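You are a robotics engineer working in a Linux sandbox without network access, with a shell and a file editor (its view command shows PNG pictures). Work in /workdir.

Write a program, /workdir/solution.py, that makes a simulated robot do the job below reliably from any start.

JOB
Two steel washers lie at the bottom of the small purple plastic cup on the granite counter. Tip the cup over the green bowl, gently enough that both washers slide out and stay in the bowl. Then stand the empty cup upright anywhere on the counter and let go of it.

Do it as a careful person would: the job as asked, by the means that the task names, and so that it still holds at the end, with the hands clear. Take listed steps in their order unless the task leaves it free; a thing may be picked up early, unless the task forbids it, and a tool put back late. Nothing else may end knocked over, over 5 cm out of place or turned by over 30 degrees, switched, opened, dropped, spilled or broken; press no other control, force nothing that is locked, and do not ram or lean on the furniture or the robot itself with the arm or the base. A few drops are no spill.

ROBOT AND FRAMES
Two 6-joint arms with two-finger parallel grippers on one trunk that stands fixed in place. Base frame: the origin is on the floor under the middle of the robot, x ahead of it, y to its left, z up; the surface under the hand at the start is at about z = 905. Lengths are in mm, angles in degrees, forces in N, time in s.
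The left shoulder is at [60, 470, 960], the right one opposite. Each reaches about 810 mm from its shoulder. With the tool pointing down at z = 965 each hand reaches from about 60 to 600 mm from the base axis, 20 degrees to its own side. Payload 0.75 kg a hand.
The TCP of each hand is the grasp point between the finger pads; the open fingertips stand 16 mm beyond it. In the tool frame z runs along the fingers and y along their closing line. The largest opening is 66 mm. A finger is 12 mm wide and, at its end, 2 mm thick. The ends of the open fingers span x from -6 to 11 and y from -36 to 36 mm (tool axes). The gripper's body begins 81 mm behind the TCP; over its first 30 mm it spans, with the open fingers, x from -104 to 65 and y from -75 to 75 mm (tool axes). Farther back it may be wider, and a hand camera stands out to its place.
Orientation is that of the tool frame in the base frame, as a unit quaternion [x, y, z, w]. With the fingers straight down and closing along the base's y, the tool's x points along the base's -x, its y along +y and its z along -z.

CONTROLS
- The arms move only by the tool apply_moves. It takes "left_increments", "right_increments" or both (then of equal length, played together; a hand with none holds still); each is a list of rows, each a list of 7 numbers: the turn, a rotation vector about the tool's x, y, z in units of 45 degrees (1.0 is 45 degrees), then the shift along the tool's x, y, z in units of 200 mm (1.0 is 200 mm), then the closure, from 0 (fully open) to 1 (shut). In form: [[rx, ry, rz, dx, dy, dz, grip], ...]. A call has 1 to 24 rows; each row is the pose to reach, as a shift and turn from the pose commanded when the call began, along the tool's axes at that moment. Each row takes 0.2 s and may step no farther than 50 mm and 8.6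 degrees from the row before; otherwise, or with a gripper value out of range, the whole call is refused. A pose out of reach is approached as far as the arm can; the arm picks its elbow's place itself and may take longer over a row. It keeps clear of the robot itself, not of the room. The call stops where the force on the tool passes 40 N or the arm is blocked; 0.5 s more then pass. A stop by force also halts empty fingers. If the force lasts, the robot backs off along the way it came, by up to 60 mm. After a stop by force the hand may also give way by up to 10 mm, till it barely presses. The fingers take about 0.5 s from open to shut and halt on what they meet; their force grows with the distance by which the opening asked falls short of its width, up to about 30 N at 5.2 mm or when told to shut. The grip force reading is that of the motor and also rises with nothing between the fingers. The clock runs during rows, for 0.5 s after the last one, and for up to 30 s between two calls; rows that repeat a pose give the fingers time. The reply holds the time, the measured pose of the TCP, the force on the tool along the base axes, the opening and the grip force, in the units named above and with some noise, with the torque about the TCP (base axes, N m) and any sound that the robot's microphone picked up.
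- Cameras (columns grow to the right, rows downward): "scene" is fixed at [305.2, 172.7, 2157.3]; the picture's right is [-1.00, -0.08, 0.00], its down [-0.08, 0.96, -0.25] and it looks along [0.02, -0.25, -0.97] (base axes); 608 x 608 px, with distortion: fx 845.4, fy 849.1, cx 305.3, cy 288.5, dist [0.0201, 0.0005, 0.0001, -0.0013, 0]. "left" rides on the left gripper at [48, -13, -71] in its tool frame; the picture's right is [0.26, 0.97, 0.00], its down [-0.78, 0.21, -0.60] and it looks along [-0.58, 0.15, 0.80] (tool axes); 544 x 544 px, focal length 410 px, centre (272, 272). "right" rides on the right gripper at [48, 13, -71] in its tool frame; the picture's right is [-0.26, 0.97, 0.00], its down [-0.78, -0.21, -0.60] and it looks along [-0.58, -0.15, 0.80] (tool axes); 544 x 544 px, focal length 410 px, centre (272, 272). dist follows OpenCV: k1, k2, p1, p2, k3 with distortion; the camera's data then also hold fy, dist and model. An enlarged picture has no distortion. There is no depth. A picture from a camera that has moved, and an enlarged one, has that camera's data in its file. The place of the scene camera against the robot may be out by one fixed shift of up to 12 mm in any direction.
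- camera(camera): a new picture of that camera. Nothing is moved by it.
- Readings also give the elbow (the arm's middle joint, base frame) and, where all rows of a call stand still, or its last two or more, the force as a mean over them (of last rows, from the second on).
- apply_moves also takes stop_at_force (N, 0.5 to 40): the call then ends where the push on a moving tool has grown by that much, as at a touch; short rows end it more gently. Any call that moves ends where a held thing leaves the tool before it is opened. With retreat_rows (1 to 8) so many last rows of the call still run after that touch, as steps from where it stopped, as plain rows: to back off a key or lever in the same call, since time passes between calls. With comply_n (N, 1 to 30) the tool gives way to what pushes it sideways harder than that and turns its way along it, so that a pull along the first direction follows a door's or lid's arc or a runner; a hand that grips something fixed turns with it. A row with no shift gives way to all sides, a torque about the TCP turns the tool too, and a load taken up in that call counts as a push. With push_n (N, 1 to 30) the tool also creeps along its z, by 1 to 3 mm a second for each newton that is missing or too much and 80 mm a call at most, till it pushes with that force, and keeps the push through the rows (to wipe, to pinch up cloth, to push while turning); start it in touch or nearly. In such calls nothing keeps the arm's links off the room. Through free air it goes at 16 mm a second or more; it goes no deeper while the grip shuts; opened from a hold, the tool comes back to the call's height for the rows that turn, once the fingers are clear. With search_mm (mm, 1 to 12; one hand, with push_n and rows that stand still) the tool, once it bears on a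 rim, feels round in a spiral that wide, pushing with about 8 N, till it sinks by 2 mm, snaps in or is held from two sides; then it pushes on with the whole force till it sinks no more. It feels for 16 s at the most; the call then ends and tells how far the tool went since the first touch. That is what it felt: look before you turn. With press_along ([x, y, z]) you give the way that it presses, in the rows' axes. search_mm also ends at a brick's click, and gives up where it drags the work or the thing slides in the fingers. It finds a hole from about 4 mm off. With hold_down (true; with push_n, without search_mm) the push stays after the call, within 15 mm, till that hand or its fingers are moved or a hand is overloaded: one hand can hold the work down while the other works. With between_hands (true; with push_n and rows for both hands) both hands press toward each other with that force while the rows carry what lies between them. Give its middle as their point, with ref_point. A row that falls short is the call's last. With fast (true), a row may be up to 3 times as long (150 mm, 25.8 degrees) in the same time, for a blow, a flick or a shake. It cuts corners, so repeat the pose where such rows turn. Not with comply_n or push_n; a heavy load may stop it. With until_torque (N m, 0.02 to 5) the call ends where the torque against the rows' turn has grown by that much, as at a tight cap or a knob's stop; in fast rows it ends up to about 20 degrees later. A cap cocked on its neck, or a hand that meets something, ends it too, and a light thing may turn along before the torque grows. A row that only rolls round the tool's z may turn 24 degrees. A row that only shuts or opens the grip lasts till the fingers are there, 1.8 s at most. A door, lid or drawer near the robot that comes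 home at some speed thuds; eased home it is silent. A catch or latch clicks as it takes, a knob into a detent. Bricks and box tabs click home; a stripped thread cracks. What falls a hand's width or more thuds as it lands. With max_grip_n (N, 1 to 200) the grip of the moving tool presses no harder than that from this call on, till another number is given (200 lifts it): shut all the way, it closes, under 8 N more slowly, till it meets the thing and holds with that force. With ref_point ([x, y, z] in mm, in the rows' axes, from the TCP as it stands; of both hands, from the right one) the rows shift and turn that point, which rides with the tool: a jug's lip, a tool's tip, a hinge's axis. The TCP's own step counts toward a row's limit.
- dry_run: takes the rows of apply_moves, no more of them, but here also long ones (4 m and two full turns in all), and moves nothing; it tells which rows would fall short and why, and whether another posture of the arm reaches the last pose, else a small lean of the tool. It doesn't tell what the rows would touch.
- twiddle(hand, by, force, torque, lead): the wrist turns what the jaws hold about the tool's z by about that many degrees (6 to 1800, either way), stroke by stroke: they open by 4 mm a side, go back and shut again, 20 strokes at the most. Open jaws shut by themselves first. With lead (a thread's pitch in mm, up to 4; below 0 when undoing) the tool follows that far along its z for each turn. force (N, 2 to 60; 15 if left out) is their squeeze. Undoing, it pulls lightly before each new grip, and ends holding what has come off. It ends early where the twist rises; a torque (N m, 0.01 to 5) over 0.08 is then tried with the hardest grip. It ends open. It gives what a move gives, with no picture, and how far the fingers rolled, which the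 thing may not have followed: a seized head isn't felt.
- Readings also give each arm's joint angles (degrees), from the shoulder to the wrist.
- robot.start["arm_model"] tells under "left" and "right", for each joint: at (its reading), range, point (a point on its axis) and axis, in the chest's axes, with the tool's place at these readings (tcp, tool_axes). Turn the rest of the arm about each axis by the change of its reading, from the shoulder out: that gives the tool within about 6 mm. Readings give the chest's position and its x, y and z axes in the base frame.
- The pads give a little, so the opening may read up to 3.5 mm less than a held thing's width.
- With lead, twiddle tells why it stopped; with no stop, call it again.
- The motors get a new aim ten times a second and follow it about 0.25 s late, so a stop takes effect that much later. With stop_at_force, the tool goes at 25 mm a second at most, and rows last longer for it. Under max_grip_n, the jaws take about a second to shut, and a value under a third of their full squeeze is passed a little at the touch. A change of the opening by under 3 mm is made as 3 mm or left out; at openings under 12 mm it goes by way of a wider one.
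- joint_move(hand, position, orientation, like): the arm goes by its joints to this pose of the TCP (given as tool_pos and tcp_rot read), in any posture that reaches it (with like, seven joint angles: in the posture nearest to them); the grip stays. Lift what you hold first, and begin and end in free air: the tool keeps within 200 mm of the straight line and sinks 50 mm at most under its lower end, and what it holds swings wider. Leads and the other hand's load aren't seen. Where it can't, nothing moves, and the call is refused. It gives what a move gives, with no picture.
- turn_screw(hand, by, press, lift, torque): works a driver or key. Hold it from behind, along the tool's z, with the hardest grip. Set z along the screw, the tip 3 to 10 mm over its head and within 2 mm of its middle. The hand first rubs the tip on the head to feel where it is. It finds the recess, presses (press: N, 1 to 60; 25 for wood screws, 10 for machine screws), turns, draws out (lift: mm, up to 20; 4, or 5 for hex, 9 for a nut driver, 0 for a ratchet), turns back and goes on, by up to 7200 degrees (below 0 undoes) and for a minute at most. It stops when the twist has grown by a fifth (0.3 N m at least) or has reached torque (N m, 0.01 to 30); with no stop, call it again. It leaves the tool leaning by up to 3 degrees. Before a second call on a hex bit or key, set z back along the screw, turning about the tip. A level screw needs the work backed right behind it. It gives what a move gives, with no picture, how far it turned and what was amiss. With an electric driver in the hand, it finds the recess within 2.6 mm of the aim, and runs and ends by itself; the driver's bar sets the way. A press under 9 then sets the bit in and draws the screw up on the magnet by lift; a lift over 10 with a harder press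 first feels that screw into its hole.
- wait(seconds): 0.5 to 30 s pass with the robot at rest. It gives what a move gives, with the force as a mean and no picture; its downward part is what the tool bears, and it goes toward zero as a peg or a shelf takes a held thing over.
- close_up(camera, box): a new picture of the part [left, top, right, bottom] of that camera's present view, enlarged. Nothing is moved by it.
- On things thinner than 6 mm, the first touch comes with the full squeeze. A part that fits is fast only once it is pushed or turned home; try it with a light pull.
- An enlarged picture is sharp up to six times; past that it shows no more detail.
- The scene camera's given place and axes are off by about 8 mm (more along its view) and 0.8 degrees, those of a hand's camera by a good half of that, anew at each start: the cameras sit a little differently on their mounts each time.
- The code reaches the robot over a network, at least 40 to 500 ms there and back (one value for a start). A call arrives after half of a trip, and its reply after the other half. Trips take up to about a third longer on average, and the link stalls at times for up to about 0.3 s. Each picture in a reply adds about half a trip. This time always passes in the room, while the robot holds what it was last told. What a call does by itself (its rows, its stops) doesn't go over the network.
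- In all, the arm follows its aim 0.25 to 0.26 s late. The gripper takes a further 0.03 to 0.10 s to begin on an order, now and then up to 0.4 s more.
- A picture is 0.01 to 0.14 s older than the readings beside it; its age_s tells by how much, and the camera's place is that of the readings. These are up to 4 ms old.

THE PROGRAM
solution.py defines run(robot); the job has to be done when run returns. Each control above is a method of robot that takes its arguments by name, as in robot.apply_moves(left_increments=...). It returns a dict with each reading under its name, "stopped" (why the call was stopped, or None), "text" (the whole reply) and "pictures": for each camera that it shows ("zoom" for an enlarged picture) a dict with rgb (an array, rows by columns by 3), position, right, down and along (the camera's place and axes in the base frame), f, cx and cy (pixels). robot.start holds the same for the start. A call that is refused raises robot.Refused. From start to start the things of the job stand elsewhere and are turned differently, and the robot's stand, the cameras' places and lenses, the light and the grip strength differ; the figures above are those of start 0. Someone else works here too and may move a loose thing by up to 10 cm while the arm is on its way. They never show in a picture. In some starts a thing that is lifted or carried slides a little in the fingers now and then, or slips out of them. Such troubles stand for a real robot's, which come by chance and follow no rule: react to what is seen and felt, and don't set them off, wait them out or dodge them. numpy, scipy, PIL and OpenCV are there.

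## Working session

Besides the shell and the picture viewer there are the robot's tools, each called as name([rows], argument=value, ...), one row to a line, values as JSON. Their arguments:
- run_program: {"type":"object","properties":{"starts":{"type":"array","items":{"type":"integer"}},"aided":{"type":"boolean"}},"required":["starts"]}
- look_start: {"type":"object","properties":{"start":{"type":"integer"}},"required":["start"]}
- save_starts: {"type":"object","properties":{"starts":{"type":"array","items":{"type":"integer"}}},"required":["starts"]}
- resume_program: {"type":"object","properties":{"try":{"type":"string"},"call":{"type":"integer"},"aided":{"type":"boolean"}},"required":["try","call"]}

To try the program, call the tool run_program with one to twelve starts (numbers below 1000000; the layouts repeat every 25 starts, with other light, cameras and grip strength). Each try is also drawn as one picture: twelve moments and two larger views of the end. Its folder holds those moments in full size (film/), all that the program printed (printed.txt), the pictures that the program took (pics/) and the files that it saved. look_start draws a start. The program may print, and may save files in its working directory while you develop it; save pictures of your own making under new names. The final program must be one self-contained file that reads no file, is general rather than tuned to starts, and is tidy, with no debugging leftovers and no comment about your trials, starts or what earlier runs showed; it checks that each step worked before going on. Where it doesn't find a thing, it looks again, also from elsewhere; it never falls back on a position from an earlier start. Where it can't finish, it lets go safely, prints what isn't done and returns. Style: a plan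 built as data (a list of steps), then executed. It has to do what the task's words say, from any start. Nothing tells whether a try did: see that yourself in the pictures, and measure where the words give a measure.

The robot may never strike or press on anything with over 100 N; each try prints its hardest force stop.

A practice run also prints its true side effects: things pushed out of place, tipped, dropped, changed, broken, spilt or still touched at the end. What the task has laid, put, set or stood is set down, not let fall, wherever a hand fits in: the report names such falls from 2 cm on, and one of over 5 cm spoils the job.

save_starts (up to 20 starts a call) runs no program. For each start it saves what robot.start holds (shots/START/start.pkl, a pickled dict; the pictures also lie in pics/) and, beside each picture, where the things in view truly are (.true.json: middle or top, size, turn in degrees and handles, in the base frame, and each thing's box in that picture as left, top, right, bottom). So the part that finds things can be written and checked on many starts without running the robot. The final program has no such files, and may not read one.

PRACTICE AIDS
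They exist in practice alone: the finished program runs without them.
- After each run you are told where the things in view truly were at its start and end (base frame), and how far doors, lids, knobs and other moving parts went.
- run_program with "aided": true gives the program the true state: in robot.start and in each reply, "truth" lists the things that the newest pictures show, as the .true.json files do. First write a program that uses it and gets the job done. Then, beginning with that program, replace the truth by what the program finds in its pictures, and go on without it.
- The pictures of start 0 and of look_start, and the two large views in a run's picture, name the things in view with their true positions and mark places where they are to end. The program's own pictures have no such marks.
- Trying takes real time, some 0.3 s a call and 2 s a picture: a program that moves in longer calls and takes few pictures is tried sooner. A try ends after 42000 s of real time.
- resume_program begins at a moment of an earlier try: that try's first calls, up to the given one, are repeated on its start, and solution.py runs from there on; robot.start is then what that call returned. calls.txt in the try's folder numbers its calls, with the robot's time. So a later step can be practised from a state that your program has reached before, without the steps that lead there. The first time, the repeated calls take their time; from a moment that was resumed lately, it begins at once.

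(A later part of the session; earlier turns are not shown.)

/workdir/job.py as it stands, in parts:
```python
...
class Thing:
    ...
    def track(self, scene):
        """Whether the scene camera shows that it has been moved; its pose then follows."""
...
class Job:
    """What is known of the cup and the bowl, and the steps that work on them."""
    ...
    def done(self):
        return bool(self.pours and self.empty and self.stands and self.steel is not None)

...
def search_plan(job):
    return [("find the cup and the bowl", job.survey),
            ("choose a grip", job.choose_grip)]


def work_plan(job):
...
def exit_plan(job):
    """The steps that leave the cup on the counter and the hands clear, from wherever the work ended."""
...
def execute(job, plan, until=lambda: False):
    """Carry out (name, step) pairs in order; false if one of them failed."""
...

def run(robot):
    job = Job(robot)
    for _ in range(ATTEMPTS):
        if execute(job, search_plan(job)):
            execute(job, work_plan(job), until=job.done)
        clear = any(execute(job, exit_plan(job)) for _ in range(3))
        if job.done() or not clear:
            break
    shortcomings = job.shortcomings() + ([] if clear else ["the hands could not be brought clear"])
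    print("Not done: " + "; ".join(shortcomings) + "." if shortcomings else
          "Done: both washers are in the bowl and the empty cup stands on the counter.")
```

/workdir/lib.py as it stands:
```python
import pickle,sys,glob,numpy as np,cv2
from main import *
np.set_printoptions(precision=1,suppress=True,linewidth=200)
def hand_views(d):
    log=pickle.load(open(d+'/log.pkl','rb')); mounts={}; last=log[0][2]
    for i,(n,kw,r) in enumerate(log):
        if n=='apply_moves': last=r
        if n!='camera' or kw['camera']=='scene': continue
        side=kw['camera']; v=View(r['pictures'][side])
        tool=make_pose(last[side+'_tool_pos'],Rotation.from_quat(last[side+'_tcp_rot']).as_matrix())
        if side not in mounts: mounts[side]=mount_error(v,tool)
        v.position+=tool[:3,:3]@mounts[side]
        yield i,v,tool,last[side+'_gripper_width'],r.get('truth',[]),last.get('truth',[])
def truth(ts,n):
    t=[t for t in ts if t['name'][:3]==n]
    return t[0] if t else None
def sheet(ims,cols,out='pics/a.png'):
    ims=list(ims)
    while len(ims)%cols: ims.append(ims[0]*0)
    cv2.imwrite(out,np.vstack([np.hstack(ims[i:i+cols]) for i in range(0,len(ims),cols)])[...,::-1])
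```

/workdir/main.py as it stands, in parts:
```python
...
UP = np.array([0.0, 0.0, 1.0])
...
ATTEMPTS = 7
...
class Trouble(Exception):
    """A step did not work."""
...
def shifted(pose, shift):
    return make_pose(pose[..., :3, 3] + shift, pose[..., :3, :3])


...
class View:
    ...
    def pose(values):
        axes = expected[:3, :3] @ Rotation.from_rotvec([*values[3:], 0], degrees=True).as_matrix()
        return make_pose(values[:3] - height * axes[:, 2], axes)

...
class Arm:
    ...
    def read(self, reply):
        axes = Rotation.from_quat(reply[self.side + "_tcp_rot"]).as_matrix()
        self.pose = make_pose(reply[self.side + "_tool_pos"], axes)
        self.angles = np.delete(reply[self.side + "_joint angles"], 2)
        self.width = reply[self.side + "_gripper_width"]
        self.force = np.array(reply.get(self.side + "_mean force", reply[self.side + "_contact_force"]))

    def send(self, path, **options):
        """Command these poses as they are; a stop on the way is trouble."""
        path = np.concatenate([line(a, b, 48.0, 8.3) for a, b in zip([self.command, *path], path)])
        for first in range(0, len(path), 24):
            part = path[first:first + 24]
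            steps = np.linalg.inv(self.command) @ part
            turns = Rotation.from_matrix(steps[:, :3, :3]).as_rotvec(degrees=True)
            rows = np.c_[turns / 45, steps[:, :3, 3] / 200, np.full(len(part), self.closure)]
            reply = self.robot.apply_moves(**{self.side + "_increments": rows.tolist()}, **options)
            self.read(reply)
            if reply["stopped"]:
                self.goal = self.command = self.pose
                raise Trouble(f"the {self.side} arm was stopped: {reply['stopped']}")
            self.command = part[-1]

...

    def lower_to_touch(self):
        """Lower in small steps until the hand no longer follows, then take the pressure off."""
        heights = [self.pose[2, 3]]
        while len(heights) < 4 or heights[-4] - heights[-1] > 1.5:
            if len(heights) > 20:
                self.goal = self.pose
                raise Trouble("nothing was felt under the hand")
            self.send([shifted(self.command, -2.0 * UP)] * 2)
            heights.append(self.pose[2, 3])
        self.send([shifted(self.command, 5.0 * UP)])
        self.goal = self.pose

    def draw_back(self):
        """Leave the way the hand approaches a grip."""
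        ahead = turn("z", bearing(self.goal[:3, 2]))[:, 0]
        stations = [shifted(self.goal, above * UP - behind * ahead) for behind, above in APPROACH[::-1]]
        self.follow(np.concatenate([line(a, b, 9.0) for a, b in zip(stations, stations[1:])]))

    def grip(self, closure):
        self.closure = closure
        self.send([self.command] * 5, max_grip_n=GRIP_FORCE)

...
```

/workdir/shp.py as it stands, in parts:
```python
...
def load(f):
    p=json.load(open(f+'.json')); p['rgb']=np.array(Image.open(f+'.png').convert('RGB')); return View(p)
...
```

```bash
cd /workdir; python3 - <<'E'
import glob,re,numpy as np
for d in sorted(glob.glob('runs/00[789]*')+glob.glob('runs/01[12]*')):
    L=open(d+'/out.txt').read().split('\n'); seq=[]
    for i,l in enumerate(L):
        m=re.match(r'  #\d+ t\S+ \w n(\d+) z(\S+) Fz(\S+) w(\S+)(?:.*?t\[\d+,-?\d+,(\d+))?',l)
        if not m: continue
        if m[1]=='2': seq.append((float(m[2]),m[5],float(m[4])))
        else:
            if len(seq)>2 and len(seq)<21:
                z=[prev[0]]+[s[0] for s in seq]
                print(d[5:],prev[1],' '.join('%.1f%s'%(a-b,'*' if s[1] and int(s[1])<=957 else '') for a,b,s in zip(z,z[1:],seq)),'dw %.1f'%(seq[-1][2]-prev[2]))
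            seq=[]; prev=(float(m[2]),m[5],float(m[4]))
E
```

```text
007_start11 963 2.6 2.1 1.8* 0.1* 0.4* 0.1* dw -0.3
007_start11 960 2.5 1.3* -0.2* 0.1* dw 0.0
007_start12 962 2.8 2.0 0.8* 0.1* 0.2* dw 0.0
007_start13 960 2.1 1.2* 0.1* 0.4* 0.0* dw 0.0
007_start14 963 2.2 3.0 1.2* 0.1* -0.1* dw 0.0
007_start15 959 2.0* 0.5* 0.1* 0.0* dw -0.1
007_start15 965 2.0 1.9 2.0 2.4* -0.1* 0.2* 0.0* dw -0.1
007_start16 963 2.4 1.6 2.2* 0.3* 0.3* 0.0* dw -0.2
007_start18 962 2.0 1.8 1.1* 0.1* 0.2* dw -0.3
007_start2 963 2.6 2.4 1.2* 0.2* 0.1* dw 0.0
007_start3 968 2.2 2.1 2.8 1.1 3.1 0.0 -0.2 0.4 dw -1.6
007_start6 965 2.5 1.3 2.4 2.0* 0.1* 0.3* 0.1* dw 0.0
007_start7 966 0.9 1.8 3.8 0.3 2.8* 0.1* 0.1* 0.2* dw 0.0
008_start19 968 1.8 2.7 4.1 0.5 1.5* 0.0* 0.0* dw 0.0
008_start20 964 3.0 1.5 2.4* 0.7* 0.0* 0.0* dw 0.0
008_start21 961 1.8 2.1* 0.2* 0.2* 0.0* dw 0.0
008_start23 964 2.6 1.9 1.7 1.2* 0.1* 0.0* dw 0.0
008_start24 964 5.2 1.7* 0.2* -0.2* 0.0* dw -0.1
008_start35 968 1.8 2.1 1.8 1.3 2.2 -0.5 2.6* -0.5* 0.6* 0.0* dw 0.0
008_start42 962 3.0 1.5 0.8* 0.1* 0.0* dw 0.0
008_start54 961 1.9 2.2* 0.3* 0.2* 0.1* dw 0.0
008_start54 964 2.1 2.7 0.7 1.7* 0.2* 0.1* 0.2* dw 0.0
008_start61 961 2.3 1.6* 0.1* 0.1* 0.2* dw 0.0
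008_start77 964 1.7 2.0 1.8 1.7* 0.0* 0.1* 0.1* dw 0.0
008_start9 962 1.7 2.3 1.1* 0.2* 0.1* dw 0.0
009_start100 957 0.1* 0.0* 0.0* dw 0.0
009_start101 964 2.0 3.2 0.5 1.5* 0.7* 0.1* 0.3* dw -0.3
009_start102 964 2.9 1.0 2.0 0.9* 0.0* 0.2* dw 0.0
009_start103 965 2.4 2.2 1.2 1.5 0.3* 0.2* 0.3* dw 0.0
009_start104 959 1.6* 0.5* -0.1* 0.2* dw 0.0
009_start104 965 2.8 1.6 1.5 2.0* 0.0* 0.2* 0.1* dw 0.0
009_start105 964 3.2 1.0 1.1 1.7* 0.1* 0.1* 0.0* dw 0.0
009_start17 958 0.9* 0.0* 0.2* dw 0.0
009_start17 962 2.2 1.0 1.6* 0.1* 0.2* 0.2* dw 0.0
009_start22 964 3.5 1.8 0.3 0.0 0.0 dw 0.0
009_start27 960 1.8 0.5* 0.3* 0.1* dw 0.0
009_start30 964 2.0 1.7 2.0 2.0* 0.1* 0.2* 0.1* dw 0.0
009_start32 963 2.2 2.7 1.4* 0.2* 0.1* 0.1* dw 0.0
009_start32 960 3.1* 2.5* 0.6* 2.5* 2.7* 0.4* 3.0* 1.6* 2.0* 2.3* 1.6* 1.4* 3.4* 2.0* 2.1* 1.4* 2.4* 0.6* 3.5* 1.7* dw 0.0
009_start32 956 2.6* 1.5* 2.7* 2.6* 2.6* 1.0* 1.7* 1.2* 2.8* 2.7* 0.3* 2.2* 2.9* 0.4* 2.7* 3.2* 0.7* 1.1* 2.0* 3.0* dw 0.0
009_start32 954 2.4* 0.4* 0.4* 4.1* 1.6* 2.7* 0.5* 2.3* 1.1* 2.4* 2.4* 2.0* 2.3* 1.6* 1.1* 3.0* 1.9* 2.1* 2.6* 1.2* dw 0.0
009_start35 961 2.0 1.5* 0.5* 0.0* 0.2* dw 0.0
009_start35 963 2.9 1.6 2.0* 0.1* 0.0* -0.2* dw 0.0
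011_start106 965 2.0 2.0 2.2 1.0* 0.1* 0.0* dw 0.0
011_start107 965 1.6 1.7 2.9 1.4 0.6* 0.0* 0.1* dw 0.0
011_start108 962 2.1 2.3 0.9* 0.8* 0.3* 0.1* dw 0.0
011_start109 962 2.1 2.4* 0.4* 0.3* 0.0* dw 0.0
011_start110 959 2.2* 0.1* 0.0* 0.1* dw 0.0
011_start110 960 1.7 1.2* 0.1* -0.2* dw 0.0
011_start111 962 1.8 1.4 2.2* 0.0* 0.3* 0.0* dw -0.3
011_start112 960 1.6 1.3* 0.1* 0.2* 0.1* dw 0.0
011_start113 962 1.7 2.1 1.3* 0.2* 0.3* 1.3* 1.3* 1.8* 2.3* 0.7* 2.1* 2.5* 2.4* 1.6* 0.9* 2.1* 1.6* -0.3* -0.8 dw -3.9
011_start114 965 4.2 0.5 0.8 2.2* 0.2* 0.1* 0.1* dw 0.0
011_start115 963 2.1 2.8 1.4* 0.1* 0.1* 0.0* dw 0.0
011_start27 966 2.1 2.1 2.4 1.7* 0.8* 0.1* 0.3* dw -0.3
011_start27 961 1.0 2.7* 0.6* 0.1* 0.3* dw 0.0
011_start32 961 1.0 1.4 1.0 0.3 0.0 dw 0.0
012_start116 None 1.9 1.5 1.3 1.7 0.5 0.0 0.3 dw 0.0
012_start117 None 2.7 1.7 2.0 0.7 0.1 0.2 dw 0.0
012_start118 None 2.6 1.3 2.2 2.3 0.3 0.2 0.0 dw 0.0
012_start119 None 2.8 2.0 1.7 1.3 0.1 0.1 dw 0.0
012_start120 None 1.7 2.6 1.7 1.9 0.4 0.3 0.3 dw 0.0
012_start121 None 2.1 1.7 1.9 1.7 0.1 0.0 0.0 dw -0.1
012_start122 None 2.6 2.4 0.9 0.0 0.1 dw 0.0
012_start123 None 2.0 3.4 1.5 0.1 0.4 0.1 dw 0.0
012_start124 None 2.8 1.4 1.9 0.3 0.0 0.3 dw 0.0
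012_start125 None 1.6 2.9 1.3 1.3 1.7 0.0 0.1 0.6 dw 0.0
012_start126 None 2.0 2.5 2.3 0.9 0.1 0.1 dw 0.0
012_start127 None 2.7 2.2 2.1 0.3 0.3 0.0 dw 0.0
```

```bash
cd /workdir; cat > s1.py <<'E'
import glob,re,sys,numpy as np
for d in sorted(sum([glob.glob(g) for g in sys.argv[1:]],[])):
    o=[];step=''
    for l in open(d+'/out.txt'):
        if l.startswith('=='): step=l[3:6]
        if l.startswith('held'):
            v=np.array([float(x) for x in re.findall(r'-?\d+\.?\d*',l)]); a=v[3:6]/np.linalg.norm(v[3:6]); m=v[:3]-[2,0,1]
            o.append((step,m@a,m@[-a[2],0,a[0]],np.degrees(np.arctan2(-a[2],a[0]))))
    if o and np.ptp([x[1:] for x in o],axis=0).max()>5: print(d[5:],' '.join('%s(%.0f,%.0f,%.0f)'%x for x in o))
E
python3 s1.py 'runs/00[789]*' 'runs/01[12]*'
```

```text
007_start11 gri(28,-1,34) car(23,-3,39) car(23,-2,40) car(24,-3,39) gri(29,-0,33) car(22,-2,42) tip(23,-1,43) tip(24,-1,42) tip(24,-4,45) set(23,-5,45) set(24,-5,44)
007_start12 gri(25,-3,33) car(22,-5,34) tip(22,-4,38) tip(25,-4,36) tip(25,-4,39) set(28,-5,42) set(28,-5,41)
007_start3 gri(26,-2,31) car(19,-8,47) tip(18,-9,46) tip(18,-8,47) tip(19,-9,48) set(19,-9,48) set(21,-13,49)
008_start19 pic(28,-2,33) pic(28,-2,33) car(28,-1,33) tip(28,-2,33) tip(28,-2,32) tip(30,-2,33) tip(29,-6,34) tip(35,-9,37) set(40,-15,40) set(40,-15,39)
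008_start23 pic(28,-2,33) pic(28,-2,34) car(22,-4,39) tip(22,-3,39) tip(23,-3,39) tip(23,-3,38) tip(23,-3,38) tip(22,-4,39) set(22,-4,39) set(22,-4,38)
008_start42 pic(26,-1,52) pic(26,-1,52) car(20,-1,55) tip(21,-2,51) tip(21,-2,51) tip(21,-2,50) tip(21,-1,52) tip(21,-2,50) set(21,-2,50) set(21,-2,50)
008_start77 pic(30,-1,31) pic(30,-1,31) car(30,-1,32) tip(29,-2,31) tip(30,-3,32) tip(29,-3,32) tip(29,-2,33) tip(31,-7,33) set(31,-7,33) set(31,-7,32)
009_start102 pic(26,-2,33) pic(26,-2,33) car(27,-3,36) tip(27,-3,36) tip(27,-3,36) tip(26,-3,36) tip(27,-4,34) tip(31,-6,40) set(30,-6,39) set(30,-7,38)
009_start103 pic(27,-1,33) pic(27,-1,33) car(27,-5,33) tip(27,-5,34) tip(27,-7,36) tip(28,-7,36) tip(27,-8,35) tip(38,-13,41) set(37,-14,41) set(41,-14,40)
009_start104 pic(30,0,32) pic(30,0,32) mov(25,-1,33) mov(25,-1,33) pic(26,-1,33) pic(27,-0,33) car(26,0,33) tip(26,1,34) tip(27,1,33) tip(27,1,33) tip(29,-1,33) tip(27,-1,34) set(27,-2,34) set(27,-2,33)
009_start32 pic(29,-1,34) pic(28,-1,34) mov(29,-1,34) mov(29,-1,33) pic(28,-1,34) pic(28,-1,34) car(20,-3,47) tip(23,-4,51) tip(24,-6,54) tip(26,-6,59) tip(26,-6,60) tip(24,-8,58) set(24,-11,59) set(25,-11,59) set(25,-11,59) set(25,-11,60)
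011_start106 pic(25,-1,33) pic(26,-1,33) car(26,-1,33) tip(26,0,33) tip(26,0,33) tip(27,-0,33) tip(28,-0,32) tip(26,-5,32) set(26,-5,32) set(26,-5,32)
011_start107 pic(26,-2,33) pic(27,-2,33) car(27,-5,34) tip(27,-4,35) tip(28,-4,35) tip(29,-3,34) tip(29,-3,34) tip(29,-7,35) set(29,-7,35) set(29,-7,35)
011_start110 pic(26,-3,33) pic(27,-2,33) mov(23,-3,33) mov(23,-2,32) pic(26,-0,33) pic(25,-0,33) car(21,-3,37) tip(23,-2,37) tip(23,-1,37) tip(23,-2,37) tip(24,-2,36) tip(21,-3,37) set(21,-3,37) set(21,-3,36)
011_start112 pic(31,0,33) pic(32,0,33) car(24,-2,36) tip(25,-1,37) tip(24,-2,37) tip(24,-2,37) tip(24,-2,36) tip(25,-1,37) set(25,-2,37) set(25,-2,36)
011_start113 pic(27,2,33) pic(27,2,33) car(27,2,33) tip(26,1,33) tip(26,2,33) tip(26,2,34) tip(26,1,33) tip(27,2,33) set(27,2,33) set(43,-6,26)
011_start114 pic(28,-2,33) pic(29,-2,33) car(28,-2,33) tip(29,-1,33) tip(30,-1,34) tip(30,-2,33) tip(31,-1,33) tip(28,-5,33) set(28,-5,33) set(30,-8,34)
011_start27 pic(28,-0,32) pic(28,-1,32) mov(28,-0,32) mov(29,-1,33) pic(27,-1,42) pic(27,-1,42) car(27,-1,41) tip(27,-0,42) tip(28,-0,41) tip(29,-0,41) tip(29,0,41) tip(26,-1,41) set(27,-1,42) set(27,-1,42)
011_start32 pic(27,0,33) pic(21,-0,45) car(27,-1,47) tip(27,0,47) tip(28,0,47) tip(28,1,47) tip(33,1,49) tip(31,-0,50) set(37,0,53) set(43,0,55)
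012_start118 pic(26,-1,33) pic(27,-2,33) car(26,-1,33) tip(29,-6,36) tip(28,-6,37) tip(29,-6,36) tip(28,-6,36) tip(33,-11,41) set(34,-12,43) set(35,-12,43)
012_start120 pic(28,-0,34) pic(28,-0,34) car(28,0,34) tip(30,-2,36) tip(30,-1,35) tip(33,-4,35) tip(33,-4,35) tip(31,-5,36) set(33,-9,38) set(33,-8,37)
012_start122 pic(29,-0,33) pic(29,-0,33) car(24,-2,35) tip(25,-3,33) tip(25,-3,33) tip(25,-3,33) tip(29,-6,32) tip(29,-5,33) set(32,-9,36) set(32,-9,35)
```

```bash
cd /workdir; python3 - <<'E'
s=open('main.py').read()
old=s[s.index("    def lower_to_touch(self):"):s.index("    def draw_back(self):")]
new='''    def lower_to_touch(self):
        """Lower in small steps until the hand stalls or slides down the cup's taper, then ease off."""
        heights, width = [self.pose[2, 3]], self.width
        while len(heights) < 4 or (heights[-4] - heights[-1] > 2.3 and self.width > width - 1.5):
            if len(heights) > 20:
                self.goal = self.pose
                raise Trouble("nothing was felt under the hand")
            self.send([shifted(self.command, -2.0 * UP)] * 2)
            heights.append(self.pose[2, 3])
        self.send([shifted(self.command, 5.0 * UP)])
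        self.goal = self.pose

'''
s=s.replace(old,new)
s=s.replace('''            self.read(reply)
            if reply["stopped"]:
                self.goal''','''            self.read(reply)
            if reply["stopped"]:
                self.read(self.robot.wait(seconds=1.5))
                self.goal''')
open('main.py','w').write(s)
j=open('job.py').read()
old=j[j.index("def run(robot):"):]
new='''def run(robot):
    job, vain_searches = Job(robot), 0
    for _ in range(ATTEMPTS):
        if execute(job, search_plan(job)):
            execute(job, work_plan(job), until=job.done)
        else:
            vain_searches += 1
        clear = any(execute(job, exit_plan(job)) for _ in range(3))
        if job.done() or not clear or vain_searches == 3:
            break
    shortcomings = job.shortcomings() + ([] if clear else ["the hands could not be brought clear"])
    print("Not done: " + "; ".join(shortcomings) + "." if shortcomings else
          "Done: both washers are in the bowl and the empty cup stands on the counter.")
'''
j=j.replace(old,new)
open('job.py','w').write(j)
E
cat > build.sh <<'E'
#!/bin/sh
# build.sh final | dev [shim]
cd /workdir
if [ "$1" = final ]; then cat main.py job.py | grep -v '#D$' > solution.py; else cat main.py job.py ${2:-shim.py} > solution.py; fi
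python3 -c "import solution" && wc -l solution.py
E
chmod +x build.sh; ./build.sh dev; python3 - <<'E'
import pickle
log=pickle.load(open('/workdir/runs/012_start125/log.pkl','rb'))
print([k for k in log[5][2]]); print(set(n for n,_,_ in log))
import glob
for d in glob.glob('/workdir/runs/*/log.pkl'):
    for n,kw,r in pickle.load(open(d,'rb')):
        if n=='wait': print(d,list(r)); raise SystemExit
E
```

```text
991 solution.py
['stopped', 'text', 'taken', 'pictures']
{'apply_moves', 'camera', 'start'}
```

```bash
cd /workdir; cat shim.py > shim2.py; cat >> shim2.py <<'E'

# ---- practice emulation of troubles
import random as _rd, os as _os
_rd.seed(_os.urandom(8))
_CASES = [("survey","cup",True),("survey","bowl",True),("survey","cup",False),("survey","bowl",False),("look_into_cup","cup",True),("pick_up","bowl",True),("pick_up","bowl",False),("pick_up","slip",True)]
_case = _rd.choice(_CASES)
def _patch(step, what, tracked):
    plain = getattr(Job, step); fired = []
    def wrapped(self):
        plain(self)
        if fired: return
        fired.append(1)
        if what == "slip":
            self.arm.grip(0.0); self.arm.grip(1.0); print("Emulated slip"); return
        a = _rd.uniform(0, 6.28); d = _rd.uniform(30, 100) * np.array([np.cos(a), np.sin(a), 0])
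        thing = getattr(self, what); thing.pose = shifted(thing.pose, d)
        print("Emulated move after", step, what, d, "tracked" if tracked else "hidden")
        if not tracked:
            left = [3]; track = thing.track
            def blind(scene):
                left[0] -= 1
                return track(scene) if left[0] < 0 else False
            thing.track = blind
    setattr(Job, step, wrapped)
_patch(*_case)
E
./build.sh dev shim2.py
```

```text
1016 solution.py
```

run_program(starts=[128,129,130,131,132,133,134,136,137,138,139,141], aided=true)

```text
start 128: the program ran to its end; ended at 110 s after 78 calls; force stops 0; side effects: none; picture: runs/013_start128/film.png
truly, at the start (base frame, mm): toy cup middle [450.0, 132.0, 957.0], turned -90.0 degrees; cereal bowl middle [443.0, -60.0, 944.0], turned -169.0 degrees; washer middle [450.0, 132.0, 921.0], turned -90.0 degrees; granite counter top [530.0, -150.0, 914.0], turned -90.0 degrees; toaster cancel button middle [566.0, 649.0, 961.0], slid to -0.0 (shut 0.0, open 3.0); toaster lever middle [655.0, 685.0, 1023.0], slid to -0.0 (shut 0.0, open 60.0)
truly, at the end (base frame, mm): toy cup middle [452.0, 132.0, 957.0], turned -90.0 degrees; cereal bowl middle [443.0, -60.0, 944.0], turned -169.0 degrees; washer middle [436.0, -63.0, 932.0], turned 45.0 degrees; washer middle [456.0, -65.0, 931.0], turned 122.0 degrees; granite counter top [530.0, -150.0, 914.0], turned -90.0 degrees
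truly, parts that move: toaster cancel button slides from 0 (shut) to 3 (open) mm: -0 at the start, -0 to -0 on the way, -0 at the end; toaster lever slides from 0 (shut) to 60 (open) mm: -0 at the start, -0 to -0 on the way, -0 at the end
Emulated move after survey cup [ 39.9 -30.7   0. ] hidden
Could not look into the cup: something has been moved.
Done: both washers are in the bowl and the empty cup stands on the counter.

start 129: the program ran to its end; ended at 161 s after 107 calls; force stops 0; side effects: none; picture: runs/013_start129/film.png
truly, at the start (base frame, mm): toy cup middle [450.0, 197.0, 957.0], turned -90.0 degrees; cereal bowl middle [490.0, -118.0, 944.0], turned 162.0 degrees; washer middle [450.0, 197.0, 921.0], turned -90.0 degrees; granite counter top [530.0, -50.0, 914.0], turned -90.0 degrees
truly, at the end (base frame, mm): toy cup middle [435.0, 57.0, 957.0], turned -86.0 degrees; cereal bowl middle [490.0, -118.0, 944.0], turned 162.0 degrees; washer middle [486.0, -94.0, 931.0], turned 41.0 degrees; washer middle [503.0, -115.0, 931.0], turned 47.0 degrees; granite counter top [530.0, -50.0, 914.0], turned -90.0 degrees
truly, parts that move: narrow cabinet drawer slides from 0 (shut) to 400 (open) mm: 0 at the start, 0 to 0 on the way, 0 at the end
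Emulated move after survey cup [-25.4 -30.2   0. ] tracked
Could not look into the bowl: something has been moved.
Done: both washers are in the bowl and the empty cup stands on the counter.

start 130: the program ran to its end; ended at 126 s after 71 calls; force stops 0; side effects: none; picture: runs/013_start130/film.png
truly, at the start (base frame, mm): toy cup middle [545.0, 90.0, 957.0], turned -90.0 degrees; cereal bowl middle [483.0, -58.0, 944.0], turned 9.0 degrees; washer middle [545.0, 90.0, 921.0], turned -90.0 degrees; granite counter top [530.0, -50.0, 914.0], turned -90.0 degrees
truly, at the end (base frame, mm): toy cup middle [549.0, 92.0, 957.0], turned -89.0 degrees; cereal bowl middle [483.0, -58.0, 944.0], turned 9.0 degrees; washer middle [453.0, -62.0, 931.0], turned 15.0 degrees; washer middle [477.0, -49.0, 931.0], turned -58.0 degrees; granite counter top [530.0, -50.0, 914.0], turned -90.0 degrees
truly, parts that move: narrow cabinet drawer slides from 0 (shut) to 400 (open) mm: 0 at the start, 0 to 0 on the way, 0 at the end
Emulated move after survey cup [46.7  0.4  0. ] tracked
Could not look into the bowl: something has been moved.
Done: both washers are in the bowl and the empty cup stands on the counter.

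start 131: the program ran to its end; ended at 147 s after 93 calls; force stops 0; side effects: none; picture: runs/013_start131/film.png
truly, at the start (base frame, mm): toy cup middle [361.0, 90.0, 957.0], turned -90.0 degrees; cereal bowl middle [490.0, -104.0, 944.0], turned -110.0 degrees; granite counter top [480.0, -50.0, 914.0], turned -90.0 degrees; narrow cabinet drawer middle [481.0, 337.0, 775.0], slid to 0.0 (shut 0.0, open 400.0)
truly, at the end (base frame, mm): toy cup middle [366.0, 87.0, 957.0], turned -81.0 degrees; cereal bowl middle [490.0, -104.0, 944.0], turned -110.0 degrees; washer middle [486.0, -114.0, 931.0], turned -5.0 degrees; washer middle [462.0, -97.0, 931.0], turned 125.0 degrees; granite counter top [480.0, -50.0, 914.0], turned -90.0 degrees; narrow cabinet drawer middle [481.0, 337.0, 775.0], slid to 0.0 (shut 0.0, open 400.0)
truly, parts that move: narrow cabinet drawer slides from 0 (shut) to 400 (open) mm: 0 at the start, 0 to 0 on the way, 0 at the end
Emulated move after look_into_cup cup [74.3  8.7  0. ] tracked
Could not close in on the cup: the cup does not stand where it did.
Could not check that the cup is empty: something has been moved.
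Done: both washers are in the bowl and the empty cup stands on the counter.

start 132: the program ran to its end; ended at 116 s after 86 calls; force stops 0; side effects: none; picture: runs/013_start132/film.png
truly, at the start (base frame, mm): toy cup middle [500.0, 52.0, 957.0], turned -90.0 degrees; cereal bowl middle [427.0, -131.0, 944.0], turned -87.0 degrees; washer middle [500.0, 52.0, 921.0], turned -90.0 degrees; granite counter top [580.0, -50.0, 914.0], turned -90.0 degrees; dishwasher start button middle [376.0, -375.0, 835.0], slid to -0.0 (shut 0.0, open 3.0)
truly, at the end (base frame, mm): toy cup middle [503.0, 48.0, 957.0], turned -88.0 degrees; cereal bowl middle [427.0, -131.0, 944.0], turned -87.0 degrees; washer middle [438.0, -127.0, 933.0], turned 92.0 degrees; washer middle [445.0, -122.0, 931.0], turned 16.0 degrees; granite counter top [580.0, -50.0, 914.0], turned -90.0 degrees; dishwasher start button middle [376.0, -375.0, 835.0], slid to -0.0 (shut 0.0, open 3.0)
truly, parts that move: dishwasher start button slides from 0 (shut) to 3 (open) mm: -0 at the start, -0 to -0 on the way, -0 at the end; narrow cabinet drawer slides from 0 (shut) to 400 (open) mm: 0 at the start, 0 to 0 on the way, 0 at the end
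Emulated move after survey cup [-2.9 45.7  0. ] hidden
Could not look into the cup: something has been moved.
Done: both washers are in the bowl and the empty cup stands on the counter.

start 133: the program ran to its end; ended at 110 s after 81 calls; force stops 0; side effects: none; picture: runs/013_start133/film.png
truly, at the start (base frame, mm): toy cup middle [450.0, 259.0, 957.0], turned -90.0 degrees; cereal bowl middle [441.0, -1.0, 944.0], turned -102.0 degrees; washer middle [450.0, 259.0, 921.0], turned -90.0 degrees; granite counter top [530.0, -50.0, 914.0], turned -90.0 degrees
truly, at the end (base frame, mm): toy cup middle [451.0, 254.0, 957.0], turned -79.0 degrees; cereal bowl middle [441.0, -1.0, 944.0], turned -102.0 degrees; washer middle [429.0, -12.0, 931.0], turned 113.0 degrees; washer middle [451.0, 10.0, 931.0], turned -146.0 degrees; granite counter top [530.0, -50.0, 914.0], turned -90.0 degrees
truly, parts that move: narrow cabinet drawer slides from 0 (shut) to 400 (open) mm: 0 at the start, 0 to 0 on the way, 0 at the end
Emulated move after survey bowl [ 17.3 -26.8   0. ] hidden
Could not look into the cup: something has been moved.
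Done: both washers are in the bowl and the empty cup stands on the counter.

start 134: the program ran to its end; ended at 88 s after 77 calls; force stops 0; side effects: none; picture: runs/013_start134/film.png
truly, at the start (base frame, mm): toy cup middle [500.0, 248.0, 957.0], turned -90.0 degrees; cereal bowl middle [459.0, 76.0, 944.0], turned -13.0 degrees; washer middle [500.0, 248.0, 921.0], turned -90.0 degrees; granite counter top [580.0, 200.0, 914.0], turned -90.0 degrees; sink tip-out front middle [401.0, -683.0, 790.0], turned to -0.0 degrees (shut 0.0, open 38.0)
truly, at the end (base frame, mm): toy cup middle [502.0, 250.0, 957.0], turned -75.0 degrees; cereal bowl middle [469.0, 83.0, 944.0], turned -29.0 degrees; washer middle [464.0, 91.0, 932.0], turned -145.0 degrees; washer middle [449.0, 101.0, 931.0], turned -100.0 degrees; granite counter top [580.0, 200.0, 914.0], turned -90.0 degrees; sink tip-out front middle [401.0, -683.0, 790.0], turned to -0.0 degrees (shut 0.0, open 38.0)
truly, parts that move: sink tip-out front turns from 0 (shut) to 38 (open) degrees: -0 at the start, -0 to -0 on the way, -0 at the end
Emulated move after pick_up bowl [-14.8  65.8   0. ] hidden
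Done: both washers are in the bowl and the empty cup stands on the counter.

start 136: the program ran to its end; ended at 106 s after 68 calls; force stops 0; side effects: none; picture: runs/013_start136/film.png
truly, at the start (base frame, mm): toy cup middle [450.0, -23.0, 957.0], turned -90.0 degrees; cereal bowl middle [566.0, -149.0, 944.0], turned -98.0 degrees; washer middle [450.0, -23.0, 921.0], turned -90.0 degrees; granite counter top [530.0, -100.0, 914.0], turned -90.0 degrees; toaster cancel button middle [566.0, 699.0, 961.0], slid to -0.0 (shut 0.0, open 3.0)
truly, at the end (base frame, mm): toy cup middle [450.0, -23.0, 957.0], turned -89.0 degrees; cereal bowl middle [566.0, -149.0, 944.0], turned -98.0 degrees; washer middle [574.0, -163.0, 931.0], turned 45.0 degrees; washer middle [554.0, -149.0, 931.0], turned 78.0 degrees; granite counter top [530.0, -100.0, 914.0], turned -90.0 degrees; toaster cancel button middle [566.0, 699.0, 961.0], slid to -0.0 (shut 0.0, open 3.0)
truly, parts that move: toaster cancel button slides from 0 (shut) to 3 (open) mm: -0 at the start, -0 to -0 on the way, -0 at the end; narrow cabinet drawer slides from 0 (shut) to 400 (open) mm: 0 at the start, 0 to 0 on the way, 0 at the end; garbage disposal switch turns from -24 (shut) to 24 (open) degrees: -24 at the start, -24 to -24 on the way, -24 at the end
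Emulated move after pick_up bowl [ 40.5 -13.9   0. ] hidden
Done: both washers are in the bowl and the empty cup stands on the counter.

start 137: the program ran to its end; ended at 96 s after 68 calls; force stops 0; side effects: none; picture: runs/013_start137/film.png
truly, at the start (base frame, mm): toy cup middle [400.0, 119.0, 957.0], turned -90.0 degrees; cereal bowl middle [386.0, -130.0, 944.0], turned 116.0 degrees; washer middle [400.0, 119.0, 921.0], turned -90.0 degrees; granite counter top [480.0, 100.0, 914.0], turned -90.0 degrees; narrow cabinet drawer middle [481.0, 487.0, 775.0], slid to 0.0 (shut 0.0, open 400.0)
truly, at the end (base frame, mm): toy cup middle [402.0, 120.0, 957.0], turned -104.0 degrees; cereal bowl middle [386.0, -130.0, 944.0], turned 116.0 degrees; washer middle [378.0, -138.0, 932.0], turned 58.0 degrees; washer middle [375.0, -121.0, 931.0], turned 79.0 degrees; granite counter top [480.0, 100.0, 914.0], turned -90.0 degrees
truly, parts that move: narrow cabinet drawer slides from 0 (shut) to 400 (open) mm: 0 at the start, 0 to 0 on the way, 0 at the end
Emulated move after pick_up bowl [-16.9  96.3   0. ] hidden
Done: both washers are in the bowl and the empty cup stands on the counter.

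start 138: the program ran to its end; ended at 101 s after 69 calls; force stops 0; side effects: none; picture: runs/013_start138/film.png
truly, at the start (base frame, mm): toy cup middle [400.0, 199.0, 957.0], turned -90.0 degrees; cereal bowl middle [445.0, -13.0, 944.0], turned -25.0 degrees; washer middle [400.0, 199.0, 921.0], turned -90.0 degrees; granite counter top [480.0, 0.0, 914.0], turned -90.0 degrees; toaster cancel button middle [516.0, 799.0, 961.0], slid to -0.0 (shut 0.0, open 3.0)
truly, at the end (base frame, mm): toy cup middle [401.0, 203.0, 957.0], turned -98.0 degrees; cereal bowl middle [445.0, -13.0, 944.0], turned -25.0 degrees; washer middle [423.0, -1.0, 931.0], turned 59.0 degrees; washer middle [447.0, -21.0, 931.0], turned 167.0 degrees; granite counter top [480.0, 0.0, 914.0], turned -90.0 degrees
truly, parts that move: toaster cancel button slides from 0 (shut) to 3 (open) mm: -0 at the start, -0 to -0 on the way, -0 at the end
Emulated move after survey cup [25.5 80.5  0. ] hidden
Could not look into the cup: the cup does not stand where it did.
Done: both washers are in the bowl and the empty cup stands on the counter.

start 139: the program ran to its end; ended at 115 s after 63 calls; force stops 0; side effects: none; picture: runs/013_start139/film.png
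truly, at the start (base frame, mm): toy cup middle [450.0, -31.0, 957.0], turned -90.0 degrees; cereal bowl middle [453.0, -186.0, 944.0], turned -50.0 degrees; washer middle [450.0, -31.0, 921.0], turned -90.0 degrees; granite counter top [530.0, -50.0, 914.0], turned -90.0 degrees
truly, at the end (base frame, mm): toy cup middle [451.0, -32.0, 957.0], turned -88.0 degrees; cereal bowl middle [453.0, -186.0, 944.0], turned -50.0 degrees; washer middle [466.0, -161.0, 941.0], turned -125.0 degrees; washer middle [447.0, -178.0, 931.0], turned 148.0 degrees; granite counter top [530.0, -50.0, 914.0], turned -90.0 degrees
truly, parts that move: narrow cabinet drawer slides from 0 (shut) to 400 (open) mm: 0 at the start, 0 to 0 on the way, 0 at the end
Emulated slip
Not done: the second washer has not been seen, unless it lies right under the first.

start 141: the program ran to its end; ended at 92 s after 66 calls; force stops 0; side effects: none; picture: runs/013_start141/film.png
truly, at the start (base frame, mm): toy cup middle [314.0, 40.0, 957.0], turned -90.0 degrees; cereal bowl middle [441.0, -130.0, 944.0], turned -16.0 degrees; washer middle [314.0, 40.0, 921.0], turned -90.0 degrees; granite counter top [480.0, -100.0, 914.0], turned -90.0 degrees; toaster dial middle [510.0, 769.0, 961.0], turned to 120.0 degrees (shut 0.0, open 240.0)
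truly, at the end (base frame, mm): toy cup middle [315.0, 40.0, 957.0], turned -104.0 degrees; cereal bowl middle [441.0, -130.0, 944.0], turned -16.0 degrees; washer middle [442.0, -114.0, 931.0], turned -178.0 degrees; washer middle [419.0, -146.0, 931.0], turned 140.0 degrees; granite counter top [480.0, -100.0, 914.0], turned -90.0 degrees; toaster dial middle [510.0, 769.0, 961.0], turned to 120.0 degrees (shut 0.0, open 240.0)
truly, parts that move: toaster dial turns from 0 (shut) to 240 (open) degrees: 120 at the start, 120 to 120 on the way, 120 at the end; narrow cabinet drawer slides from 0 (shut) to 400 (open) mm: 0 at the start, 0 to 0 on the way, 0 at the end
Emulated move after survey bowl [84.4 50.2  0. ] tracked
Could not look into the bowl: something has been moved.
Done: both washers are in the bowl and the empty cup stands on the counter.
```

```bash
cd /workdir; sed -n '/Emulated/,/== set the cup down/p' runs/013_start134/out.txt | cut -c1-150; grep -v "^  #" runs/013_start131/out.txt | grep -v "^held\|^mount" | cut -c1-110|head -60; python3 - <<'E'
import pickle,cv2,numpy as np
from lib import *
ims=[]
vs=list(hand_views('runs/013_start139')); ims.append(vs[-1][1].rgb)
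vs=[v for v in hand_views('runs/013_start134') if v[3]<60]
ims+=[v[1].rgb for v in vs[2:7]]
sheet([cv2.resize(i,(500,500)) for i in ims],3)
E
```

```text
Emulated move after pick_up bowl [-14.8  65.8   0. ] hidden
== carry the cup to the bowl
pour (0.34, -85.42667480632075) [436.8 153.1 882.5]
  #31 t30.7 l n17 z1021.0 Fz0.0 w49.1   t[444,157,1027,1] c[459,76,944,0] w[444,157,989,1] w[444,157,991,1]
held [ 24.1   0.  -15.3] [ 48.5  -0.5 -30.6] centre [ 427.7  148.2 1007.1] 8.0
under [  6.8 -84.2  -9.5]
pour (0.18, -85.42667480632075) [443.6  68.9 873.1]
  #34 t33.4 l n9 z1008.5 Fz-3.3 w49.1   t[451,73,1014,1] c[459,76,944,0] w[450,74,976,1] w[450,74,978,1]
held [ 24.4  -0.1 -14.9] [ 48.5  -0.3 -30.5] centre [434.6  63.5 994.7] 7.9
under [ 3.8 16.5  2.2]
pour (0.08, -85.42667480632075) [447.5  85.4 875.3]
  #37 t35.1 l n4 z1014.2 Fz-1.4 w49.1   t[455,90,1020,0] c[459,76,944,0] w[455,90,982,0] w[455,90,984,0]
held [ 24.3   0.1 -14.9] [ 48.6  -0.3 -30.4] centre [ 438.5   79.3 1000.3] 7.9
under [ 0.4 -3.2 -0.3]
== tip the cup
  #40 t36.3 l n1 z1014.3 Fz-2.5 w49.1   t[453,86,1020,1] c[459,76,944,0] w[453,86,982,1] w[453,86,984,1]
  #41 t39.2 l n12 z991.7 Fz-1.9 w49.1   t[493,80,1004,59] c[459,76,944,0] w[522,75,979,59] w[520,76,980,59]
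held [ 24.1  -0.5 -15. ] [ 48.4   0.  -30.6] centre [475.   66.2 985.2] 61.4
  #44 t42.8 l n13 z974.4 Fz4.5 w49.1   t[497,70,994,93] c[469,83,944,0] w[471,80,975,170] w[467,81,973,170]
held [ 25.7  -0.6 -13.7] [ 50.6   1.  -26.9] centre [476.3  54.6 976. ] 93.5
  #46 t45.9 l n12 z969.8 Fz-0.9 w49.1   t[488,64,993,108] c[469,83,944,0] w[464,91,932,174] w[449,101,931,180]
held [ 25.4  -0.2 -13.6] [ 50.6   0.6 -26.9] centre [466.8  47.9 973.8] 105.7
  #48 t49.1 l n12 z959.2 Fz-2.3 w49.1   t[467,57,984,119] c[469,83,944,0] w[464,91,932,174]
held [ 23.1   1.7 -10.6] [ 50.4   2.7 -27.1] centre [444.8  38.2 964.3] 112.4
  #50 t53.7 l n19 z992.8 Fz-0.8 w49.1   t[498,78,1012,87] c[469,83,944,0] w[464,91,932,174]
  #51 t57.7 l n17 z1029.8 Fz-0.5 w49.1   t[457,89,1037,1] c[469,83,944,0] w[464,91,932,174]
held [ 25.9  -0.  -13.5] [ 50.5   0.3 -27. ] centre [ 439.5   76.4 1016.6] 7.8
== set the cup down
== find the cup and the bowl
survey [370.4  95.2 914. ] [495.8 -91.8 914. ]
== choose a grip
plan 0.9 right [31.2 33. ] -1
== look into the bowl
bowl [ 487.  -116.2  965.2] [ 3.3  1.5 57.2] [ -8.9 -24.4  -8.8]
bowl [ 487.2 -115.9  964.5] [ 2.6  1.3 57.2] [ 0.3  0.4 -0.7]
steel 0.0
== look into the cup
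cup [366.5  79.1 993.6] [ 1.8  1.7 57.2] [7.4 9.3 4. ]
empty False
Emulated move after look_into_cup cup [74.3  8.7  0. ] tracked
== close in on the cup
cup [365.7  79.9 994.8] [ 1.6  0.9 57.3] [-75.   -8.    1.2]
Could not close in on the cup: the cup does not stand where it did.
== park the left arm
== park the right arm
== find the cup and the bowl
survey [363.8  76.2 914. ] [ 484.4 -117.1  914. ]
== choose a grip
plan 0.5 right [30.9 33. ] -2
== look into the bowl
bowl [ 486.3 -116.2  963.7] [ 2.8  1.3 57.2] [  1.9   0.9 -10.3]
steel 0.0
== look into the cup
cup [366.4  79.  993.5] [-0.7 -0.4 57.3] [3.6 3.2 4.7]
empty False
== close in on the cup
cup [368.3  78.7 991. ] [ 2.2  1.8 57.2] [ 1.9 -0.3 -2.5]
cup [369.2  79.8 992.2] [ 2.1  2.  57.2] [1.  1.1 1.2]
cup [370.   80.1 994. ] [ 1.7  1.7 57.2] [0.8 0.3 1.8]
cup [370.6  80.7 995.4] [ 1.5  1.4 57.3] [0.6 0.6 1.4]
== pick up the cup
== carry the cup to the bowl
pour (0.38, -2.0127880672078646) [ 483.4 -117.5  903.8]
under [ 2.6  1.  -0.1]
== tip the cup
== set the cup down
== let go of the cup
cup [370.   78.1 992.9] [ 2.2  1.4 57.2] [-5.  -0.7 -2.8]
== check that the cup is empty
Could not check that the cup is empty: something has been moved.
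== park the left arm
== park the right arm
== find the cup and the bowl
survey [372.2  81.  914. ] [ 483.6 -117.7  914. ]
== choose a grip
plan 0.6 right [30.5 33. ] -2
== look into the bowl
bowl [ 486.  -116.2  963.9] [ 2.7  1.3 57.2] [  2.5   1.5 -10.1]
steel 1.99
== look into the cup
cup [371.4  76.1 994.4] [ 0.6  1.  57.3] [-0.5 -5.   5.4]
empty True
== park the left arm
== park the right arm
Done: both washers are in the bowl and the empty cup stands on the counter.
```

View /workdir/pics/a.png

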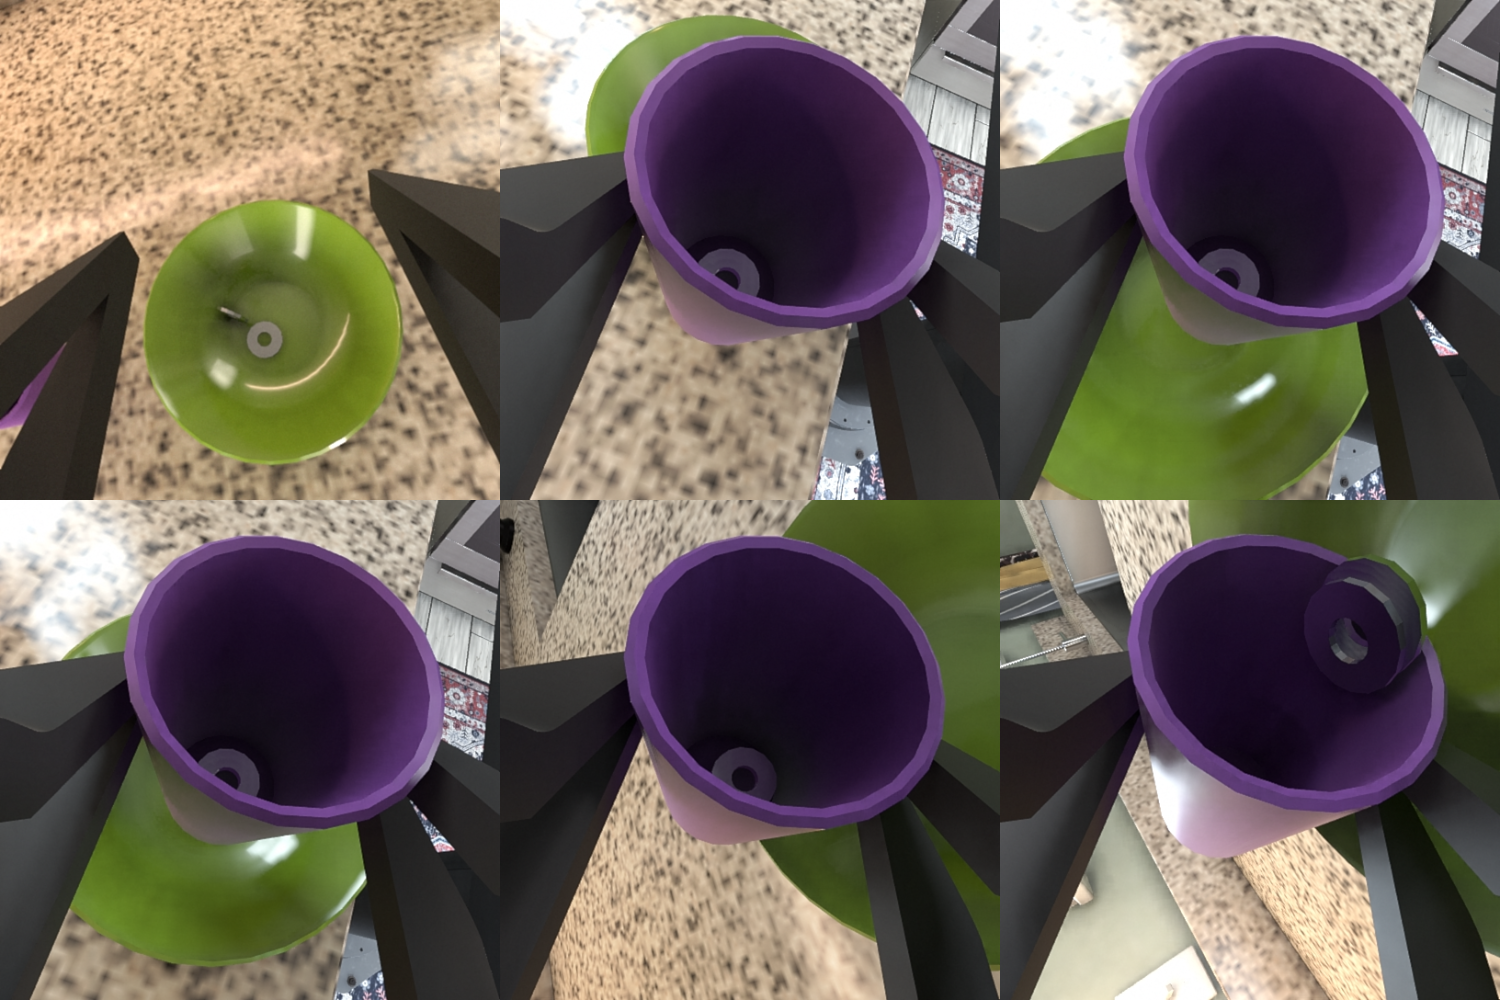

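```bash
cd /workdir; cat > c1.py <<'E'
import glob,re,sys,numpy as np
num=lambda s: np.array([float(x) for x in re.findall(r'-?\d+\.?\d*',s)])
A=[]
for d in sorted(sum([glob.glob(g) for g in sys.argv[1:]],[])):
    step='';o=[];t=None;b=None;cupz=None
    for l in open(d+'/out.txt'):
        if l.startswith('=='): step=l[3:6]
        m=re.search(r't(\[[^]]*\]) c(\[[^]]*\])',l)
        if l.startswith('  #'): t,c=(num(m[1]),num(m[2])) if m else (None,None)
        if l.startswith('pour'): b=num(l[l.index('['):])
        if l.startswith('under'): b=b+num(l)
        if l.startswith('cup') and step=='clo': cupz=num(l)[2]-85
        if l.startswith('held') and step=='tip' and t is not None:
            v=num(l)[6:9]; o.append((v-b)-(t[:3]-c[:3]+[0,0,-30]))
    if len(o)>=4:
        print(d[5:],'bowl-cup z %.0f'%(b[2]-cupz),' '.join('(%.0f,%.0f,%.0f)'%tuple(x) for x in o[:4])); A.append([x[2] for x in o[:4]])
print(np.mean(A,0),np.std(A,0),np.max(A,0))
E
python3 c1.py 'runs/009*' 'runs/011*' 'runs/013*'
```

```text
009_start100 bowl-cup z -8 (4,1,62) (4,2,60) (4,2,61) (4,2,61)
009_start101 bowl-cup z -1 (-2,-8,60) (-2,-6,60) (-2,-7,60) (-3,-6,60)
009_start102 bowl-cup z -12 (-9,-9,66) (-9,-10,66) (-7,-10,68) (-8,-9,69)
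009_start103 bowl-cup z -8 (0,-5,64) (0,-5,64) (-1,-5,64) (0,-3,65)
009_start104 bowl-cup z -0 (-1,-1,61) (-2,-1,62) (-2,-0,62) (-2,-1,63)
009_start105 bowl-cup z -1 (-2,-1,64) (-2,-2,65) (-3,-2,65) (-4,-3,64)
009_start17 bowl-cup z -2 (5,-5,62) (6,-6,62) (6,-6,62) (6,-6,63)
009_start22 bowl-cup z -9 (3,-7,66) (3,-6,67) (4,-6,67) (3,-4,67)
009_start30 bowl-cup z 0 (-2,-0,63) (-2,-1,64) (-2,-1,64) (-2,-2,64)
009_start32 bowl-cup z -9 (8,-2,66) (10,-4,65) (12,-9,61) (14,-13,57)
009_start35 bowl-cup z -4 (-1,2,62) (-1,2,61) (-1,2,62) (-2,3,62)
011_start106 bowl-cup z -6 (6,-0,63) (5,1,62) (6,0,62) (5,1,63)
011_start107 bowl-cup z -9 (10,-5,63) (10,-5,62) (9,-7,62) (9,-7,62)
011_start108 bowl-cup z 2 (-3,0,61) (-3,-0,62) (-3,-0,62) (-3,0,62)
011_start109 bowl-cup z -12 (-8,-20,73) (-11,-22,74) (-12,-23,74) (-15,-24,74)
011_start110 bowl-cup z -1 (-1,1,62) (-1,1,62) (-1,1,61) (-2,3,62)
011_start111 bowl-cup z -2 (2,-12,62) (1,-13,62) (0,-12,62) (0,-12,61)
011_start112 bowl-cup z 4 (4,4,63) (3,4,62) (4,5,64) (4,6,63)
011_start113 bowl-cup z 4 (-1,1,61) (-2,1,62) (-1,0,62) (-1,1,63)
011_start114 bowl-cup z -1 (-2,-4,60) (-3,-4,59) (-5,-2,59) (-5,-2,60)
011_start115 bowl-cup z 5 (3,4,63) (3,3,63) (5,3,63) (4,5,64)
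011_start27 bowl-cup z 6 (-11,3,60) (-12,5,61) (-13,8,62) (-15,12,63)
011_start32 bowl-cup z -8 (11,-7,66) (11,-9,64) (12,-12,61) (14,-16,59)
013_start128 bowl-cup z -8 (-1,-5,64) (-2,-6,64) (-1,-5,66) (-1,-5,67)
013_start129 bowl-cup z 0 (-3,-2,61) (-2,-2,61) (-2,-2,61) (-3,-2,61)
013_start130 bowl-cup z -0 (-4,-1,66) (-4,-1,66) (-5,-1,66) (-5,-2,65)
013_start131 bowl-cup z -7 (6,3,63) (6,3,63) (6,4,64) (7,4,65)
013_start132 bowl-cup z -9 (10,-5,64) (11,-6,64) (11,-8,64) (11,-8,64)
013_start133 bowl-cup z 2 (-6,1,63) (-6,1,63) (-7,1,64) (-7,2,63)
013_start134 bowl-cup z -18 (-7,-20,80) (0,-15,81) (-0,-15,80) (-1,-18,79)
013_start136 bowl-cup z -1 (2,-13,61) (2,-15,61) (0,-14,62) (-0,-15,61)
013_start137 bowl-cup z 8 (0,4,56) (1,5,58) (1,4,58) (2,5,59)
013_start138 bowl-cup z -0 (-6,4,64) (-6,4,64) (-6,4,64) (-5,3,64)
013_start139 bowl-cup z -1 (-3,-3,63) (-3,-2,62) (-4,-3,62) (-5,-3,62)
013_start141 bowl-cup z -2 (-5,6,63) (-6,7,63) (-6,8,62) (-6,8,63)
[63.46285714 63.46285714 63.50857143 63.45142857] [3.95157008 4.03365029 3.94051276 3.99802604] [80.2 81.  79.8 79.3]
```

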